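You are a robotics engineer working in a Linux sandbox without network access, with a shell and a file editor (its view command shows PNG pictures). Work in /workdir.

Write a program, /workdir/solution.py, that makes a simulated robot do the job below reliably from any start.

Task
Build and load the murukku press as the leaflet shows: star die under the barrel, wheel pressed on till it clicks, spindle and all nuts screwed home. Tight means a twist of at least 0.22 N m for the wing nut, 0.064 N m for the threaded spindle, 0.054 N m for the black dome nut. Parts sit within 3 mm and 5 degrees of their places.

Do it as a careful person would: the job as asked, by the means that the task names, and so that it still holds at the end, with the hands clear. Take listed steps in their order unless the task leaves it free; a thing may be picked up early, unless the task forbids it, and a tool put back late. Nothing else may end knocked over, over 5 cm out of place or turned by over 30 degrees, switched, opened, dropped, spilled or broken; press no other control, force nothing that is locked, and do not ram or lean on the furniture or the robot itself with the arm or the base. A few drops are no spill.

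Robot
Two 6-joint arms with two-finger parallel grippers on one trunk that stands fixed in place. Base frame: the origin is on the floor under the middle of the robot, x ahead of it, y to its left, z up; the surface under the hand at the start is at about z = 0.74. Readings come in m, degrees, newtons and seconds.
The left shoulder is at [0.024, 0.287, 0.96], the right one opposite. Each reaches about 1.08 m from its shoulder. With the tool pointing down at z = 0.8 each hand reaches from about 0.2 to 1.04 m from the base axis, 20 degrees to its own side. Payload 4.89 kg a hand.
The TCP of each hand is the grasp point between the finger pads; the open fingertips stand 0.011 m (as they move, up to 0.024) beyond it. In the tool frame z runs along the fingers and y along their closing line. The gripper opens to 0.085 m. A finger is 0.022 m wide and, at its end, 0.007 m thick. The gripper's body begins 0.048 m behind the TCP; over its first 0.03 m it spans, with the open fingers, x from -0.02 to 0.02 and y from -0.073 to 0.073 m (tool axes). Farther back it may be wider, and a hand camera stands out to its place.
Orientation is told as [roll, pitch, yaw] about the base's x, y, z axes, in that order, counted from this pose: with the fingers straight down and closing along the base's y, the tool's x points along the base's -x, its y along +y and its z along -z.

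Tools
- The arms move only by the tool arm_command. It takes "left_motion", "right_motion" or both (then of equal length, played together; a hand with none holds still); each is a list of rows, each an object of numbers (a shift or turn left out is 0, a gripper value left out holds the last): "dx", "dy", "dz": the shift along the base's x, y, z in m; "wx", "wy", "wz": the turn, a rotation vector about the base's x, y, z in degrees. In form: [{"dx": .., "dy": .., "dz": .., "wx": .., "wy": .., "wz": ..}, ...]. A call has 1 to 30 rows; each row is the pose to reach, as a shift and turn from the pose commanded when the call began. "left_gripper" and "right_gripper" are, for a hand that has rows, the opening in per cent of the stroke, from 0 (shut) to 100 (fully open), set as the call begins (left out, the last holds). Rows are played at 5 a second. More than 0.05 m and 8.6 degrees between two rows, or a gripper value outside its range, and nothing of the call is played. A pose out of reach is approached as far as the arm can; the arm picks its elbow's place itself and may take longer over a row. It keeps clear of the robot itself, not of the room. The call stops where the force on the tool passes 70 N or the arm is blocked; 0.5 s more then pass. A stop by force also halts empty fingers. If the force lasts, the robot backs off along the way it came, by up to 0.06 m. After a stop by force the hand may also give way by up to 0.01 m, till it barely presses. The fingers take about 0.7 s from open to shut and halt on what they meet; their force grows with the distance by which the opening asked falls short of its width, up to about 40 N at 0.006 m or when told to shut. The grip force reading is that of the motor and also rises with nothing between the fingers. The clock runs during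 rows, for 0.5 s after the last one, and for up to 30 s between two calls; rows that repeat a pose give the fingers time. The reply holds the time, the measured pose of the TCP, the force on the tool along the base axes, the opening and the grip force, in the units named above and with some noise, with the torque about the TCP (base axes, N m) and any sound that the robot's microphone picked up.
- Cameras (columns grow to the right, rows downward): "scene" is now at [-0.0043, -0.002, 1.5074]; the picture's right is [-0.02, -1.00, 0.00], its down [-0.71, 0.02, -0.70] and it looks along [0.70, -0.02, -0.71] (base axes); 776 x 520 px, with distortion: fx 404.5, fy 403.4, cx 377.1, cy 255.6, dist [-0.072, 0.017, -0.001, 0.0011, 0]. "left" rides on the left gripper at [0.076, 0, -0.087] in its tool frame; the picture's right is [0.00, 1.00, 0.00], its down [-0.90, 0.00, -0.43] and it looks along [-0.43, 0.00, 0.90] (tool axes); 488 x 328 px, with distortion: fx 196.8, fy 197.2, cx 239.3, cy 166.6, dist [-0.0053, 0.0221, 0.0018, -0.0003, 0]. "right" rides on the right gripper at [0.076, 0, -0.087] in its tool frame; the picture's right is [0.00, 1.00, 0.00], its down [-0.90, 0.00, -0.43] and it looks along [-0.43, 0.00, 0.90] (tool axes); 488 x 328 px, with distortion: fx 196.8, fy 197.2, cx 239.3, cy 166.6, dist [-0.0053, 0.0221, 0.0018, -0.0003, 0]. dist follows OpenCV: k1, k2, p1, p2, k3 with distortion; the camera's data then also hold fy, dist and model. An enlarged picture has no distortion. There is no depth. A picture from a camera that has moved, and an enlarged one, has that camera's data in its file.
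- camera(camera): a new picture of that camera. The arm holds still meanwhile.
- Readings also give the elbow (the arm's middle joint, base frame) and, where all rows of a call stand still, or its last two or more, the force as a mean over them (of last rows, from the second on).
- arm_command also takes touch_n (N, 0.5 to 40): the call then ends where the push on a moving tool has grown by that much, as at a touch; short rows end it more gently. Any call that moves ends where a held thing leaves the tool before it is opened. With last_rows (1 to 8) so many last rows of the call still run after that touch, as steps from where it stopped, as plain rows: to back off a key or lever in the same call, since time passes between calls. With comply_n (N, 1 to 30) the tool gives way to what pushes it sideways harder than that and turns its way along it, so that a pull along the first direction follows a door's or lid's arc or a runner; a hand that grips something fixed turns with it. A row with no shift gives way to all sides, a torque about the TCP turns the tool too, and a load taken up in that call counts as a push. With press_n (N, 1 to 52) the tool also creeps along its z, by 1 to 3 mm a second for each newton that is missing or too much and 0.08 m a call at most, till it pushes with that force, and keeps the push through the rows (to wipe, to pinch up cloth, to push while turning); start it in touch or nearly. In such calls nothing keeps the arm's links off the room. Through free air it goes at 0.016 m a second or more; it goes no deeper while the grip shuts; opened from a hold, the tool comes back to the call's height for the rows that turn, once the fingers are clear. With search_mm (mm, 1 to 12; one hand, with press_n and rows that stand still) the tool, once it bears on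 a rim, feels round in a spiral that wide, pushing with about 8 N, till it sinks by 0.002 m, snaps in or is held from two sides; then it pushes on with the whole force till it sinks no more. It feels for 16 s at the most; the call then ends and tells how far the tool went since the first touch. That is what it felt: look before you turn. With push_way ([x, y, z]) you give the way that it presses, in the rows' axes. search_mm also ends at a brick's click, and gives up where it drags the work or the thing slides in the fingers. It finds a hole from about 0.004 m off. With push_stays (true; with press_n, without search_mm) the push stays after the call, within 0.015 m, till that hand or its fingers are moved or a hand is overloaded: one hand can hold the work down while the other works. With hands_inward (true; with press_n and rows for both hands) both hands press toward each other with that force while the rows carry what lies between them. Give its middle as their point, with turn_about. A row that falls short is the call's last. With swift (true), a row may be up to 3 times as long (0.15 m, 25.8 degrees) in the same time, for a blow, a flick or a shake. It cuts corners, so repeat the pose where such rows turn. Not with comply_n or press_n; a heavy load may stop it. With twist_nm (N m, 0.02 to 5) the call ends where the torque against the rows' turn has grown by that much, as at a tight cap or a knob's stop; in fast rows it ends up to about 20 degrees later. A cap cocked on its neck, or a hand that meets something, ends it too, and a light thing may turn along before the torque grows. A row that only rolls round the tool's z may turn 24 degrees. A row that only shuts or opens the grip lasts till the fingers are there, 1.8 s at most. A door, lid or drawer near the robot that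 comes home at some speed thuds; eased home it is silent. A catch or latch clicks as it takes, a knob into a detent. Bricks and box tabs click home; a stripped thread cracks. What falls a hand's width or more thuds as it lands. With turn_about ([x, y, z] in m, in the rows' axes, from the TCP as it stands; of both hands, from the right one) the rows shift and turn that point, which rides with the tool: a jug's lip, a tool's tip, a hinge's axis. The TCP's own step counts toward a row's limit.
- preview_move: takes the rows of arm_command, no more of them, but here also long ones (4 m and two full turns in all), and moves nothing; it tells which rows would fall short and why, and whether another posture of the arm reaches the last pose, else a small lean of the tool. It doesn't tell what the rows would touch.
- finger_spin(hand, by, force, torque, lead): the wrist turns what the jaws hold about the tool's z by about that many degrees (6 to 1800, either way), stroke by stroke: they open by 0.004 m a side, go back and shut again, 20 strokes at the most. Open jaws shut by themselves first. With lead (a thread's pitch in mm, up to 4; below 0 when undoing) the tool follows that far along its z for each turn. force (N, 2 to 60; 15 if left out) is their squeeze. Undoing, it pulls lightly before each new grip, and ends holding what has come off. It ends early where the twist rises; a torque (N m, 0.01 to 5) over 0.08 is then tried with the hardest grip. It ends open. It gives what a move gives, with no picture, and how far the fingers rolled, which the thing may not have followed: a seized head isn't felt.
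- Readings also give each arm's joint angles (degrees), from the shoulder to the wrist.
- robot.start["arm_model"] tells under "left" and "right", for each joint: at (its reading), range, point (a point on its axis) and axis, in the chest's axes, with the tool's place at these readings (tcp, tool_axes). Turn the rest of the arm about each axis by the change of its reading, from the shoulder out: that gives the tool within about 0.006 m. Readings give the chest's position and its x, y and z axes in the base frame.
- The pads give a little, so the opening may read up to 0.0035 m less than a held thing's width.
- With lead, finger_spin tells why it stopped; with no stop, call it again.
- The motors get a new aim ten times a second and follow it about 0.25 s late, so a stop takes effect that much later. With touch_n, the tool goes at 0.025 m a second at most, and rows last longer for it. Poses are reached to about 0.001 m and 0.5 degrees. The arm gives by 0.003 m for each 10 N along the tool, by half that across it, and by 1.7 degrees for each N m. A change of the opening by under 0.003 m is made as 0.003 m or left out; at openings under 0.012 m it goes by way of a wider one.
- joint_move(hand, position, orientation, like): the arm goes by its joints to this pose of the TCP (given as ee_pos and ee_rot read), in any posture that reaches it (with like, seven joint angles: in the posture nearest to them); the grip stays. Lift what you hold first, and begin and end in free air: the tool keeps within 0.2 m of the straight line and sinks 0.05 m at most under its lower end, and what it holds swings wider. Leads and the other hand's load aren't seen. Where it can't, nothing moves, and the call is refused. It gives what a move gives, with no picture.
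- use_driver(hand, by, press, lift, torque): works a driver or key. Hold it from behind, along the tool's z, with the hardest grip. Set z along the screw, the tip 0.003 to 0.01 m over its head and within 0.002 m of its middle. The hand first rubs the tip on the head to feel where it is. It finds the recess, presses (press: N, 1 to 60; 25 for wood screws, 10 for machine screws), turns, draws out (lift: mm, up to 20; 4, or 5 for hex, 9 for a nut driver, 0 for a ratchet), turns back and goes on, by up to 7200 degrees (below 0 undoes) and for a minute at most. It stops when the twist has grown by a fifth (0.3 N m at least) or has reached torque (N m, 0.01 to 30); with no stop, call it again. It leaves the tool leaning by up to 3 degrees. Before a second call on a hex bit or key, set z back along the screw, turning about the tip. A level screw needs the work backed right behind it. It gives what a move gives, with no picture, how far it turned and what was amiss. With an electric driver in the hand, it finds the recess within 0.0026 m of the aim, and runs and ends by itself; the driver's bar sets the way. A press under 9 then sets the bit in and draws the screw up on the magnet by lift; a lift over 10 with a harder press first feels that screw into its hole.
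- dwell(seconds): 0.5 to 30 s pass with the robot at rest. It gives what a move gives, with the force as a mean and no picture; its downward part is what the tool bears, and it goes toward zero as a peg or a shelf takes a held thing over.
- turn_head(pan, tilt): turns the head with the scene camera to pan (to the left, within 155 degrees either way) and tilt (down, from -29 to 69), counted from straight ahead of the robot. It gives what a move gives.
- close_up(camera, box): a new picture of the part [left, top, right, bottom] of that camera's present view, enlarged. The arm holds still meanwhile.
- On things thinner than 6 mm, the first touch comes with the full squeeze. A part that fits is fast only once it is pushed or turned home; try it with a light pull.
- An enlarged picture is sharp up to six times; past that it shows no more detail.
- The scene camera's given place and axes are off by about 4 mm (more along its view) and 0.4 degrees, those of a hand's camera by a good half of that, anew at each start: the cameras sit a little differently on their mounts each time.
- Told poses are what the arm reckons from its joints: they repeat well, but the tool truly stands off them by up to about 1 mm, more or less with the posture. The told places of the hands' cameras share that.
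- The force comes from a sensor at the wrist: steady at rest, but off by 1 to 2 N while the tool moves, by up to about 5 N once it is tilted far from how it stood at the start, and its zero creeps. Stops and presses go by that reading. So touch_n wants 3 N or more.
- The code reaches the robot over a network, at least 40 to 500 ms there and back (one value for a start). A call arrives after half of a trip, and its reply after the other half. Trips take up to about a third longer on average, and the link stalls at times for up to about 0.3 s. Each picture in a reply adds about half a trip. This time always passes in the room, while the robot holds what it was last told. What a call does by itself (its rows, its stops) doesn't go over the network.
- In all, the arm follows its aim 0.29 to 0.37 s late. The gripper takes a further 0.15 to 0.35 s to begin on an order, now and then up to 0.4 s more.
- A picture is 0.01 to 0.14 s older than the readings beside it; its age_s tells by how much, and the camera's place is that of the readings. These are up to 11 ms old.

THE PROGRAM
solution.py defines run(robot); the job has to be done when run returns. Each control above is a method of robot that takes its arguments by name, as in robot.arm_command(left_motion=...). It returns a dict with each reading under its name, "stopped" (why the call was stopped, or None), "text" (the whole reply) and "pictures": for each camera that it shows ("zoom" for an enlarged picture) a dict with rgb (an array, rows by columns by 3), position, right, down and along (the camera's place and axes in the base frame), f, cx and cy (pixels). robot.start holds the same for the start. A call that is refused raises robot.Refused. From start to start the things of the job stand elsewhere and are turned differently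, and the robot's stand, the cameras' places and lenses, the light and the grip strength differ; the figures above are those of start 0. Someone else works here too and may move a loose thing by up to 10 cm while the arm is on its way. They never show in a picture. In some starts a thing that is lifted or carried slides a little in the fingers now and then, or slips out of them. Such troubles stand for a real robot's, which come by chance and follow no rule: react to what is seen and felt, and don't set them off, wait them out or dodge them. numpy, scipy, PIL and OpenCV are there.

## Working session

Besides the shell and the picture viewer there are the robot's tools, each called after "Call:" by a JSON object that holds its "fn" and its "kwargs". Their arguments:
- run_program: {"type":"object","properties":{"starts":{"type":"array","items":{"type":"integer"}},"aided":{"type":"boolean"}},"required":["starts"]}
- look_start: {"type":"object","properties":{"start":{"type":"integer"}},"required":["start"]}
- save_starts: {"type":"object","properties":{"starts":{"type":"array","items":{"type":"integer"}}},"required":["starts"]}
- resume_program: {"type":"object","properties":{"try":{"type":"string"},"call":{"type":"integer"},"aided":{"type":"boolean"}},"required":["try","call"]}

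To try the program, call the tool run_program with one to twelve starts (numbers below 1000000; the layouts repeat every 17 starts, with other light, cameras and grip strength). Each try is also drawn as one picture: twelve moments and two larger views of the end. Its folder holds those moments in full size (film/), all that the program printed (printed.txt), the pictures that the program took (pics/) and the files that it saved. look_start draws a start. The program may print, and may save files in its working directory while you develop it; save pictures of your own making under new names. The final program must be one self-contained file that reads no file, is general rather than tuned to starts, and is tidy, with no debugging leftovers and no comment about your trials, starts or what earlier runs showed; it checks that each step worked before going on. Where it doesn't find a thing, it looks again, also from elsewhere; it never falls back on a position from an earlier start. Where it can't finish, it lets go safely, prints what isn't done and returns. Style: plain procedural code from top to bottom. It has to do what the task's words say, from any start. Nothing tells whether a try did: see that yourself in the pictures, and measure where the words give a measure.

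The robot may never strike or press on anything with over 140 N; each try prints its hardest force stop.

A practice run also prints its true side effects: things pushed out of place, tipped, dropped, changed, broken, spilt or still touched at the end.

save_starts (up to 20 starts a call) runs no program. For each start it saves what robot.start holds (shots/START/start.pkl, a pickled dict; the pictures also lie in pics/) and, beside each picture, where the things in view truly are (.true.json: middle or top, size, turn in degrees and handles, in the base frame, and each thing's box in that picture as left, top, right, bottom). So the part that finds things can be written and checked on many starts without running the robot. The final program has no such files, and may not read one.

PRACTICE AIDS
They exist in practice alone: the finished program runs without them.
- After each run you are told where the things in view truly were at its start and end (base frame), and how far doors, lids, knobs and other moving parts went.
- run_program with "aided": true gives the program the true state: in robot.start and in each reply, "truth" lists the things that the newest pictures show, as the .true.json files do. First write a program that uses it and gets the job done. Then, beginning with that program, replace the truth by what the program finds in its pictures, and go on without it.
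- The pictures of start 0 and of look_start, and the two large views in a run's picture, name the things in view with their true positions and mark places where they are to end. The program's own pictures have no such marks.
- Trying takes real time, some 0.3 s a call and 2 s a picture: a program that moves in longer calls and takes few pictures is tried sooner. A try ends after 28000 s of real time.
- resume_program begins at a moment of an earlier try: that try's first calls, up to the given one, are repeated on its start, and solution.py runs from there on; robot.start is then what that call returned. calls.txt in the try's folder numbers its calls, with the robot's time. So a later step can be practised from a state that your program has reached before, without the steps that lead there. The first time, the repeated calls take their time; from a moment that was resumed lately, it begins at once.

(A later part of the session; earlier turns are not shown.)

```bash
cd /workdir; W=200 dev/lg 031_start10 "===== star" | grep -v "^.*locate fit_tumbled" | head -70
```

```text
[151|331s] ===== star die
[155|338s] locate inspect die [-223.9 107.4 0.1] tilt 0.2 dir 81 yaw 0 share 0.77 moved 0.5mm 0.2deg 0.6s
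[155|338s] locate read_ends die [-223.9 107.5 0.1] tilt 0.1 dir 100 yaw 0 share 0.78 moved 0.1mm 0.2deg 0.2s
[155|338s] locate read_ends die [-223.9 107.5 13.3] tilt 179.8 dir -133 yaw 0 share 0.65 moved 1.2mm 0.1deg 0.1s
[155|338s] CAPSIZE star die 115 True
[157|347s] locate pick die [-223.4 107.7 0.2] tilt 0.0 dir 162 yaw 0 share 0.75 moved 0.6mm 0.1deg 0.1s
[158|347s] > arm l 12 {'touch_n': 5} [-231.7 103.6 22.8] [ -0.1 -49.8 30.1] F [ 0. -0.1 0.4] T [-0.05 -0.01 0.01] w 69.2 0.0 
[159|351s] > arm l 1 {'gripper': 0.0} [-231.8 103.5 23.2] [ 0.2 -50.1 29.9] F [-0.4 0. 0. ] T [-0.05 -0.08 -0.03] w 55.7 41.4 
[161|352s] > arm l 6 {} [-232. 103.3 57.9] [ 0.2 -50.1 29.9] F [-0.1 -0.3 -0.9] T [ 0.05 -0.14 0.01] w 36.9 1.5 stopped in row 6 (left hand): the held thing left the tool
[161|354s] TROUBLE the fingers don't hold the star die
[162|354s] > arm l 1 {'gripper': 73.515} [-232. 103.2 57.7] [ 0.2 -50.1 29.8] F [-0.1 -0.5 -0.8] T [ 0.05 -0.13 0.01] w 62.3 0.2 
[181|413s] locate inspect die [-224.6 106.9 -0.3] tilt 0.1 dir 57 yaw 0 share 0.73 moved 0.5mm 0.0deg 0.6s
[181|413s] locate read_ends die [-224.6 106.9 -0.2] tilt 0.1 dir 56 yaw 0 share 0.75 moved 0.2mm 0.0deg 0.2s
[181|413s] locate read_ends die [-224.6 106.9 12.9] tilt 179.8 dir -167 yaw 0 share 0.63 moved 1.3mm 0.1deg 0.2s
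[181|413s] CAPSIZE star die 115 True
[183|424s] locate pick die [-220.5 102.5 -0.2] tilt 0.1 dir 57 yaw 0 share 0.11 moved 6.0mm 0.0deg 0.1s
[183|424s] TROUBLE the star die isn't where it was
[183|424s] FAILED star die the star die isn't where it was
```

```bash
cd /workdir; ls; wc -l src/*; cat src/d_fit.py
```

```text
dev
pics
runs
shots
solution.py
src
start0
v
  119 src/a_geom.py
  131 src/b_shapes.py
  108 src/c_parts.py
  187 src/d_fit.py
  213 src/e_find.py
  173 src/f_move.py
  301 src/g_look.py
  328 src/h_handle.py
  145 src/i_screw.py
  285 src/j_job.py
 1990 total
# ---------------------------------------------------------------- fitting shapes to pictures

def make_view(picture, lens=np.eye(4), blocks=()):
    """A picture with its camera frame; blocks are (shape, pose) pairs that stand in the way."""
    eye = np.eye(4)
    axes = np.array([picture[k] for k in ("right", "down", "along")]).T
    eye[:3, :3], eye[:3, 3] = Rotation.from_matrix(axes).as_matrix(), picture["position"]
    rgb = np.asarray(picture["rgb"])
    return {"rgb": rgb, "tone": np.log(cv2.GaussianBlur(rgb.astype(np.float32), (0, 0), 0.8) + 20),
            "eye": eye @ lens, "f": picture["f"], "centre": np.array([picture["cx"], picture["cy"]]),
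            "blocks": list(blocks), "open": np.ones(rgb.shape[:2], np.float32)}


def project(view, points):
    local = apply(inverse(view["eye"]), points)
    return view["centre"] + view["f"] * local[..., :2] / np.maximum(local[..., 2:], 1e-3)


def rays(view, pixels):
    flat = (np.asarray(pixels, float) - view["centre"]) / view["f"]
    return unit(np.concatenate([flat, np.ones_like(flat[..., :1])], -1)) @ view["eye"][:3, :3].T


def at_height(view, pixels, z):
    way = rays(view, pixels)
    return view["eye"][:3, 3] + way * (z - view["eye"][2, 3]) / way[..., 2:]


def sample(image, pixels):
    pixels = pixels.astype(np.float32)
    return cv2.remap(image, pixels[..., 0], pixels[..., 1], cv2.INTER_LINEAR, borderMode=cv2.BORDER_REPLICATE)


def pixel_size(view, point):
    return np.linalg.norm(point - view["eye"][:3, 3]) / view["f"]


def outline_in(view, shape, pose, spacing):
    """The shape's visible edge points (in its own frame), their pixels and the pixels' normals."""
    eye = view["eye"][:3, 3]
    points, ways = edge_points(shape, apply(inverse(pose), eye), spacing * pixel_size(view, pose[:3, 3]))
    world = apply(pose, points)
    pixels = project(view, world)
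    along = unit(project(view, apply(pose, points + 1e-4 * ways)) - pixels)
    keep = np.all((pixels > 3) & (pixels < np.array(view["rgb"].shape[1::-1]) - 4), 1)
    if "smooth" in shape[0] and keep.any():
        rim = ConvexHull(pixels, qhull_options="QJ").equations
        keep &= np.max(pixels @ rim[:, :2].T + rim[:, 2], 1) > -0.5
    keep &= in_sight(view["blocks"], world, eye)
    return points[keep], pixels[keep], along[keep, ::-1] * (1, -1)


def unexplained(view):
    """The view with the edges of its blocks shut out."""
    mask = np.ones_like(view["open"])
    for shape, pose in view["blocks"]:
        for pixel in outline_in(view, shape, pose, 2)[1]:
            cv2.circle(mask, np.round(pixel).astype(int).tolist(), int(0.7 * MM / pixel_size(view, pose[:3, 3]) + 3), 0, -1)
    return view | {"open": mask}


def nearest_edges(view, pixels, normals, reach):
    """For each pixel, the distance along its normal to the likeliest edge, and how clear that is."""
    steps = np.arange(-np.ceil(reach) - 2, np.ceil(reach) + 2.1, 0.5)
    line = pixels[:, None] + steps[:, None] * normals[:, None]
    side = normals[:, None, ::-1] * (1, -1)
    tone = sum(sample(view["tone"], line + k * side) for k in (-2, 0, 2)) / 3
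    slope = np.linalg.norm(tone[:, 2:] - tone[:, :-2], axis=2)
    before, here, after = slope[:, :-2], slope[:, 1:-1], slope[:, 2:]
    where = steps[2:-2] + 0.25 * (before - after) / np.minimum(before - 2 * here + after, -1e-6)
    clear = here ** 2 / (here ** 2 + 0.06 ** 2) * (here >= before) * (here > after) * sample(view["open"], line[:, 2:-2])
    best = np.argmax(clear * np.exp(-np.minimum(0.5 * (where / (0.6 * reach)) ** 2, 30)), 1)
    rows = np.arange(len(pixels))
    return np.clip(where[rows, best], -2 * reach, 2 * reach), clear[rows, best]


def nudge(x):
    """A small shift (mm) and turn (degrees) as a frame."""
    return shift(*MM * x[:3]) @ turn(x[3:6])


def refine(scenes, spread, reaches=(8, 6, 4, 3, 2, 2), spacing=6):
    """Fits the parameters x, expected within spread of zero, so that the (view, shape, pose) triples
    of scenes(x) lie on the pictures' edges. Gives x and the share of the edges found in each view."""
    spread = np.asarray(spread, float)
    x = np.zeros(len(spread))
    for reach in reaches:
        A, b, shares = np.diag(1 / spread ** 2), -x / spread ** 2, []
        varied = [scenes(x + 0.01 * e) for e in np.eye(len(x))]
        for i, (view, shape, pose) in enumerate(scenes(x)):
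            points, pixels, normals = outline_in(view, shape, pose, spacing)
            if len(points) < 8:
                shares.append(0.0)
                continue
            miss, clear = nearest_edges(view, pixels, normals, reach)
            J = np.array([np.sum((project(v[i][0], apply(v[i][2], points)) - pixels) * normals, 1) / 0.01
                          for v in varied]).T
            weight = clear / (1 + (miss / (0.5 * reach)) ** 2) ** 2 * spacing / (6 * reach ** 2)
            A += J.T @ (J * weight[:, None])
            b += J.T @ (weight * miss)
            shares.append(float(np.mean(clear * np.exp(-0.5 * (miss / 1.5) ** 2))))
        x = x + np.linalg.solve(A, b)
    return x, np.array(shares)


def fit_pose(views, shape, guess, spread, frame=None, reaches=(8, 6, 4, 3, 2, 2)):
    """The shape's pose near the guess; spread is the doubt along and about the axes of the frame
    (given on the shape), else of the room. The shape may swell a little, so that its size in a
    picture doesn't count for too much."""
    points = edge_points(shape, Z, 5 * MM)[0]
    middle, size = points.mean(0), np.ptp(points, axis=0).max()
    at = shift(*apply(guess, middle)) if frame is None else guess @ frame
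    rest = inverse(at) @ guess

    def scenes(x):
        swell = shift(*middle) @ np.diag([1 + x[6] * MM / size] * 3 + [1]) @ shift(*-middle)
        return [(view, shape, at @ nudge(x) @ rest @ swell) for view in views]

    return at @ nudge(refine(scenes, [*spread, 0.25], reaches)[0]) @ rest


def edge_field(view, scale):
    """The picture's edges, shrunk by scale, as two channels: cosine and sine of twice their angle."""
    slopes = (cv2.Sobel(view["tone"], cv2.CV_32F, *order, scale=0.25) * view["open"][..., None] for order in ((1, 0), (0, 1)))
    gx, gy = (scale * cv2.resize(cv2.GaussianBlur(slope, (0, 0), 0.6 * np.sqrt(scale ** 2 - 0.99)), None,
                                 fx=1 / scale, fy=1 / scale, interpolation=cv2.INTER_AREA) for slope in slopes)
    xx, yy, xy = np.sum(gx * gx, 2), np.sum(gy * gy, 2), np.sum(gx * gy, 2)
    return cv2.GaussianBlur(np.dstack([xx - yy, 2 * xy]) / (xx + yy + 0.15 ** 2)[..., None], (0, 0), 0.7)


def best_shifts(views, shape, guesses, offsets, grain):
    """For each guess, the offset at which its edges agree best with the pictures: (score, pose), best first."""
    scores = np.zeros((len(guesses), len(offsets)))
    for view in views:
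        scale = max(grain / pixel_size(view, guesses[0][:3, 3]), 1.0)
        span = int(1.3 * np.linalg.norm(offsets, axis=1).max() / grain) + 1
        field = np.pad(edge_field(view, scale), ((span + 1,) * 2, (span + 1,) * 2, (0, 0)))
        windows = np.lib.stride_tricks.sliding_window_view(field, (2 * span + 1,) * 2, (0, 1))
        for score, guess in zip(scores, guesses):
            points, pixels, n = outline_in(view, shape, guess, 2.5 * scale)
            if len(points):
                middle = apply(guess, points.mean(0))
                moves = np.round((project(view, middle + offsets) - project(view, middle)) / scale).astype(int)
                across, down = span + np.clip(moves, -span, span).T
                u, v = ((pixels + 0.5) / scale + 1).astype(int).T
                wanted = np.c_[n[:, 0] ** 2 - n[:, 1] ** 2, 2 * n[:, 0] * n[:, 1]].astype(np.float32)
                score += np.einsum("ij,ijkl->kl", wanted, windows[v, u])[down, across] - 0.15 * len(n)
    found = [(score.max(), shift(*offsets[score.argmax()]) @ guess) for score, guess in zip(scores, guesses)]
    return sorted(found, key=lambda pair: -pair[0])


def grid(x, y, z, step):
    """Offsets (given in mm) that fill a box round zero."""
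    sides = [step * np.arange(-round(half / step), round(half / step) + 1) for half in (x, y, z)]
    return MM * np.array(list(itertools.product(*sides)))


def agreement(views, shape, pose):
    """The length of edge (mm) that the pictures confirm, less a part of what they don't, and its share."""
    found = total = 0.0
    for view in views:
        points, pixels, normals = outline_in(view, shape, pose, 4)
        if len(points):
            miss, clear = nearest_edges(view, pixels, normals, 2)
            length = 4 * pixel_size(view, pose[:3, 3]) / MM
            found += length * np.sum(clear * np.exp(-0.5 * (miss / 1.2) ** 2))
            total += length * len(points)
    return found - 0.4 * total, found / max(total, 1e-9)


def fits(views, shape, guesses, offsets, grain=MM, tries=5, spread=(3, 3, 3, 8, 8, 8), frame=None):
    """The most promising of the guesses, shifted by the offsets and refined."""
    coarse = min(max(2.5 * grain / pixel_size(views[0], guesses[0][:3, 3]), 3), 12)
    starts = []
    for _, guess in best_shifts(views, shape, guesses, offsets, grain):
        if len(starts) < 2 or all(np.linalg.norm(turn_between(guess, other)) > 14 for other in starts):
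            starts.append(guess)
        if len(starts) == tries:
            break
    return [fit_pose(views, shape, guess, spread, frame, np.geomspace(coarse, 2, 7)) for guess in starts]


def locate(views, shape, *search):
    """The best of the fits: (pose, score, share)."""
    return max(((pose, *agreement(views, shape, pose)) for pose in fits(views, shape, *search)), key=lambda fit: fit[1])
```

```bash
cd /workdir; cat dev/m3.py; cat dev/m1.py; cat dev/build.py; cat src/j_job.py
```

```text
# capsize test: each listed part is put down wrong way up, then the step is done
def capsize(cell,name):
    thing=find(cell,name); part=KINDS[name]
    for goal in (115,112,105,90):
        places=tilted_seats(cell,thing,goal,(180,120,240),90*(name=='wing nut'))
        plan=plan_move(cell,thing,places)
        if plan: break
    L('CAPSIZE',name,goal,plan is not None)
    if plan: pick(cell,plan); set_down(cell); thing.placed=False
_turn_home=turn_home
def turn_home(cell,screw):
    if cell.held.thing.name=='spindle': _turn_home(cell,screw)
    else: screw.length=screw.pitch/2
def dev_main(cell):
    if not STATE:
        persist(cell, get_ready, tries=2); save('ready')
    for name in STEPS[sum(t.fitted for t in cell.things):]:
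        L('=====',name)
        try:
            if name in('star die','bridge','wheel'): persist(cell,capsize,name,tries=2)
            persist(cell, fit, name, tries=4)
        except Trouble as t:
            L('FAILED',name,t); print('FAILED',name,t); break
        save(name.replace(' ',''))
    park(cell)
def dev_main(cell):
    vars(cell).setdefault("failed",[])
    if not STATE:
        persist(cell, get_ready, tries=2); save('ready')
        for t in cell.things: L('seen',t.name,rel(t.pose))
    done=sum(t.fitted for t in cell.things)
    try:
        for name in STEPS[done:]:
            L('=====',name)
            persist(cell, fit, name); save(name.replace(' ',''))
        print('DONE')
    except Trouble as t:
        print('STOP',name,t)
    park(cell)
"build.py [main.py [state.pkl]] [keep]: with no arguments the final program"
import sys,glob,base64,zlib,re
a=[x for x in sys.argv[1:] if x!='keep']
s=''.join(open(f).read() for f in sorted(glob.glob('/workdir/src/*.py'))).rstrip()+'\n'
if a:
    st=base64.b64encode(zlib.compress(open(a[1],'rb').read())).decode() if len(a)>1 else ''
    first=int(re.search(r'state_(\d+)',a[1]).group(1)) if st else 0
    s+=f'\nKEEP={"keep" in sys.argv}\nSTATE="{st}"\nFIRST={first}\n'+open('/workdir/dev/hooks.py').read()+open(a[0]).read()
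else: s=re.sub(r'(?m)^ *L\(.*\n','',s)
compile(s,'s','exec'); open('/workdir/solution.py','w').write(s); print(len(s.split('\n')),'lines')


# ---------------------------------------------------------------- the job

STEPS = ("catch pan", "steel die", "steel die", "star die", "barrel", "dough", "piston", "sleeve", "sleeve", "bridge",
         "washer", "washer", "wing nut", "wing nut", "spindle", "wheel", "dome nut")


def new_cell(robot):
    cell = SimpleNamespace(robot=robot, now=robot.start, lens={hand: np.eye(4) for hand in HANDS}, base=None,
                           things=[], mistaken=[], failed=[], held=None, heard="")
    cell.aim = {hand: tool_of(cell, hand) for hand in HANDS}
    return cell


def on_base(cell, x, y, z):
    return cell.base @ shift(x * MM, y * MM, z * MM)


def over(cell, name, z):
    """The place at height z over the middle of a part that is fitted."""
    host = [thing for thing in cell.things if thing.name == name and thing.fitted][-1]
    return moved_to(cell.base, (*middle_of(host)[:2], cell.base[2, 3] + z * MM))


def within_reach(pose, height):
    """The pose, leaned toward the robot by no more than a hand needs to reach this height (mm) on its axis."""
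    leaned = (pose @ turn(Y, -lean) for lean in np.arange(0, 2.6, 0.5))
    return next((pose for pose in leaned if any(
        joints_for(hand, pose @ shift(z=height * MM) @ DOWN) is not None for hand in HANDS)), pose)


def place_for(cell, thing):
    """The part's seat in the press."""
    side = SIDES[sum(other.fitted and other.name == thing.name for other in cell.things) % 2]
    low = [(-25, 0, 12), (0, 0, 9)]
    if thing.name == "catch pan":
        return seat(on_base(cell, -8, 0, PLATE_TOP), [0], slack=3, way_in=[(-90, 0, 17), (0, 0, 16), (0, 0, 6)])
    if thing.name == "steel die":
        return seat(on_base(cell, 0, SIDE_RING_Y if thing.slotted else -SIDE_RING_Y, PLATE_TOP),
                    (0, 180) if thing.slotted else ALL_ROUND, entry=3, drop=1, grips=1)
    if thing.name == "star die":
        return seat(on_base(cell, 0, 0, DECK_TOP), entry=4, drop=1, grips=1)
    if thing.name == "barrel":
        return seat(over(cell, "star die", 55), entry=9, slack=2.5)
    if thing.name == "dough":
        return seat(over(cell, "barrel", 55), entry=62, drop=46)
    if thing.name == "piston":
        return seat(over(cell, "barrel", 91), entry=26, drop=3)
    if thing.name == "sleeve":
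        return seat(on_base(cell, 0, side * STUD_Y, DECK_TOP), entry=108, drop=2, slack=2.5)
    if thing.name == "bridge":
        return seat(on_base(cell, 0, 0, 136), (0, 180), entry=24, slack=2.5)
    if thing.name == "washer":
        return seat(on_base(cell, 0, side * STUD_Y, 148), entry=12, drop=6)
    if thing.name == "wing nut":
        return seat(within_reach(on_base(cell, 0, side * STUD_Y, 157.5), 44), entry=3, slack=2, tilts=[0], grips=1, way_in=low,
                    back_off=SHORT_BACK_OFF, thread=thread(1.25, 0.33, 48, winged=True))
    if thing.name == "spindle":
        return seat(on_base(cell, 0, 0, 139), entry=19, slack=3.5, way_in=[(-25, 0, 31), (0, 0, 26)],
                    back_off=SHORT_BACK_OFF, thread=thread(2, 0.085, 36))
    if thing.name == "wheel":
        return seat(on_base(cell, 0, 0, 200.3), entry=24, slack=2.5, grips=1, way_in=[(-25, 0, 34), (0, 0, 30)],
                    back_off=SHORT_BACK_OFF)
    return seat(on_base(cell, 0, 0, 224), slack=2.5, grips=1, way_in=low, back_off=SHORT_BACK_OFF, thread=thread(1, 0.08, 32))


def free_spots(cell, thing):
    """A few clear places on the front of the board, away from the pan's way in."""
    radius, tree = KINDS[thing.name].radius, obstacles(cell, [thing])
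    spots = MM * np.array([(x, y, 0) for x in range(-200, -90, 15) for y in range(-390, 391, 15)])
    if not any(other.fitted for other in cell.things):
        spots = spots[np.abs(spots[:, 1]) > radius + 80 * MM]
    spots = apply(cell.base, spots)
    spots = spots[on_board(cell, spots, radius + 10 * MM)]
    room = tree.query(spots + 10 * MM * Z)[0] - radius
    merit = np.minimum(room, 60 * MM) - 0.05 * np.linalg.norm(spots - thing.pose[:3, 3], axis=1)
    chosen = []
    for i in np.argsort(-merit):
        if room[i] > 15 * MM and all(np.linalg.norm(spots[i] - other) > 0.1 for other in chosen):
            chosen.append(spots[i])
    return chosen[:4]


def upright_seats(cell, thing):
    if thing.name == "spindle":
        return []
    return [seat(moved_to(cell.base, spot), range(0, 360, 30), slack=3, tilts=ANY_TILT) for spot in free_spots(cell, thing)]


def tilted_seats(cell, thing, tilt, headings, roll=0):
    """Places at which the part touches the ground at this tilt, with its top toward one of the headings."""
    part = KINDS[thing.name]
    return [seat(resting(cell, part, spot, turn(Z, way + 90) @ turn(X, tilt) @ turn(Z, roll)),
                 (0, 180) if part.spin == 180 else ALL_ROUND, slack=3, tilts=ANY_TILT)
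            for spot in free_spots(cell, thing) for way in headings]


def lying_seats(cell, thing):
    lying = KINDS[thing.name].lying
    return tilted_seats(cell, thing, lying, (180, 140, 220)) if lying else []


def plan_tipping(cell, thing):
    """A move that turns a capsized part so far over that it tips the right way when it is let go;
    if there's no room for that, one that takes it to a clear place as it lies."""
    tilt = angle(thing.pose[:3, 2], Z)
    for goal, rough in itertools.product((30, 50, 70, tilt), (False, True)):
        if tilt - goal > 45 or goal == tilt and not thing.placed:
            places = [place for roll in (0, 90)[:1 + (KINDS[thing.name].spin == 180)]
                      for place in tilted_seats(cell, thing, goal, (0, 60, -60, 120, -120), roll)]
            if plan := plan_move(cell, thing, places, rough=rough):
                return plan
    return None


def leads_on(cell, thing, place, seats):
    """Whether the part, set down at this place, could be taken on to one of the seats."""
    twin = SimpleNamespace(**vars(thing) | {"pose": place.pose, "lift": LIFT})
    return plan_move(cell, twin, seats, [thing]) is not None


def plan_set_down(cell, thing, seats):
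    """A move to a place from which the part can be taken to the seats, at once or after standing it up there."""
    for rough, places in itertools.product((False, True), (upright_seats(cell, thing), lying_seats(cell, thing))):
        for _ in range(4):
            plan = plan_move(cell, thing, places, rough=rough)
            if plan and (leads_on(cell, thing, plan.place, seats) or plan.goal[2, 2] < 0.9
                         and leads_on(cell, thing, plan.place, upright_seats(cell, thing))):
                return plan
            places = [place for place in places if place is not plan.place] if plan else []
    return None


def plan_away(cell, thing, without=()):
    """Any move to a clear place."""
    plans = (plan_move(cell, thing, places, without, rough) for rough, places in itertools.product(
        (False, True), (upright_seats(cell, thing), lying_seats(cell, thing))))
    return next((plan for plan in plans if plan), None)


def plan_clearing(cell, thing, seats):
    """A move that takes a loose part out of this one's way."""
    ends = np.array([middle_of(thing), seats[0].pose[:3, 3] + seats[0].way_in[0]])
    near = sorted((other for other in cell.things if not other.fitted and other is not thing),
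                  key=lambda other: np.linalg.norm((ends - middle_of(other))[:, :2], axis=1).min())[:3]
    for count, other in enumerate(near, 1):
        if plan_move(cell, thing, seats, near[:count]) or thing.pose[2, 2] < 0.9 and plan_away(cell, thing, near[:count]):
            if not inspect(cell, other):
                forget(cell, other)
                raise Trouble(f"the {other.name} isn't where it was")
            return plan_away(cell, other)
    return None


def known_well(thing):
    """The barrel's ends can be told apart only when it stands, and the spindle's tip is sure only when it lies level."""
    if thing.name == "barrel":
        return thing.pose[2, 2] > 0.8
    return thing.name != "spindle" or thing.level or thing.placed


def take_up(cell, name):
    """Takes up a part in a grasp that suits its seat. If need be it is first stood up or brought nearer,
    or another is moved out of its way."""
    for _ in range(6):
        thing = find(cell, name)
        seats = [place_for(cell, thing)]
        plan = plan_move(cell, thing, seats) if known_well(thing) else None
        if plan:
            L('plan',plan.hand,f'{plan.cost:.2f}',rel(thing.pose@plan.grasp),'->',rel(plan.goal@plan.grasp))
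            pick(cell, plan)
            return plan
        plan = plan_set_down(cell, thing, seats) or plan_clearing(cell, thing, seats) or plan_tipping(cell, thing)
        if not plan:
            forget(cell, thing)
            break
        L('setdown plan',plan.thing.name,plan.hand,f'{plan.cost:.2f}',rel(plan.thing.pose@plan.grasp),'->',rel(plan.goal@plan.grasp),'part',rel(plan.goal))
        pick(cell, plan)
        set_down(cell)
    raise Trouble(f"there is no way to take the {name}")


def push_pan_home(cell, hand, pan):
    """The shut fingers push the pan by its tab till it meets the back stop."""
    before, behind = (moved_to(tool_of(cell, hand), on_base(cell, x, 0, 50)[:3, 3]) for x in (-87, -64))
    slide(cell, hand, shift(z=25 * MM) @ before, width=0)
    slide(cell, hand, before)
    for _ in range(2):
        if np.linalg.norm(tool_of(cell, hand)[:3, 3] - behind[:3, 3]) > 6 * MM:
            slide(cell, hand, behind, step=3 * MM, touch_n=4)
    slide(cell, hand, before, shift(z=40 * MM) @ before)
    pan.pose = on_base(cell, 0, 0, PLATE_TOP)


def slipped_out(cell):
    return cell.held and cell.held.aloft and not holds_something(cell)


def fit(cell, name):
    """One step of the leaflet. A part that slips out over its seat may well have dropped into it."""
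    plan = take_up(cell, name)
    try:
        screw_in(cell) if plan.place.thread else put(cell)
    except Trouble:
        if not slipped_out(cell) or np.linalg.norm((held_pose(cell) - plan.goal)[:2, 3]) > 30 * MM:
            raise
        note_place(plan)
        let_go(cell)
        if plan.place.thread or name in ("catch pan", "wheel"):
            raise
    if name == "catch pan":
        push_pan_home(cell, plan.hand, plan.thing)
    if name == "wheel":
        press_on(cell, plan)
    elif not plan.place.thread and not seated(cell, plan.thing):
        raise Trouble(f"the {name} isn't seen to sit right")
    plan.thing.fitted = True


def put_aside(cell):
    """Takes the held part out of the press and sets it down on a clear place."""
    plan = cell.held
    if plan.way_out:
        tool = tool_of(cell, plan.hand)
        slide(cell, plan.hand, moved_to(tool, (*tool[:2, 3], plan.way_out[0][2, 3])), step=6 * MM)
        slide(cell, plan.hand, *[moved_to(tool, pose[:3, 3]) for pose in plan.way_out])
    tree = obstacles(cell, [plan.thing])
    for places in (upright_seats(cell, plan.thing), lying_seats(cell, plan.thing)):
        choices = [(leaving(cell, tree, plan.hand, place, goal @ plan.grasp, plan.width), place, goal)
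                   for place, goal in open_goals(cell, plan.thing, places)]
        cost, place, goal = min(choices, key=lambda choice: choice[0], default=(np.inf, None, None))
        if cost < np.inf and holds_something(cell):
            plan.place, plan.goal, plan.way_out = place, goal, []
            return set_down(cell)


def recover(cell):
    """After trouble: leaves what the hand holds in a safe place and draws back."""
    for _ in range(2):
        try:
            if cell.held and cell.held.aloft and holds_something(cell):
                put_aside(cell)
            break
        except Trouble as trouble:
            L('put_aside failed', trouble)
            continue
    if slipped_out(cell):
        forget(cell, cell.held.thing)
    if cell.held:
        let_go(cell)


def persist(cell, step, *details, tries=7):
    """Does a step, and again after trouble."""
    for tries_left in reversed(range(tries)):
        try:
            return step(cell, *details)
        except Trouble as trouble:
            L('TROUBLE', trouble)
            recover(cell)
            if not tries_left or isinstance(trouble, DeadEnd):
                raise


def park(cell):
    for hand in HANDS:
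        travel(cell, hand, PARKED[hand])


def run(robot):
    cell, done = new_cell(robot), 0
    try:
        persist(cell, get_ready, tries=2)
        for name in STEPS:
            persist(cell, fit, name)
            done += 1
        print("The press is built and loaded.")
    except Trouble as trouble:
        print(f"Stopped because {trouble}. Not fitted: {', '.join(STEPS[done:])}.")
    try:
        if cell.base is not None:
            park(cell)
    except Trouble as trouble:
        print(f"The hands aren't parked, because {trouble}.")
```

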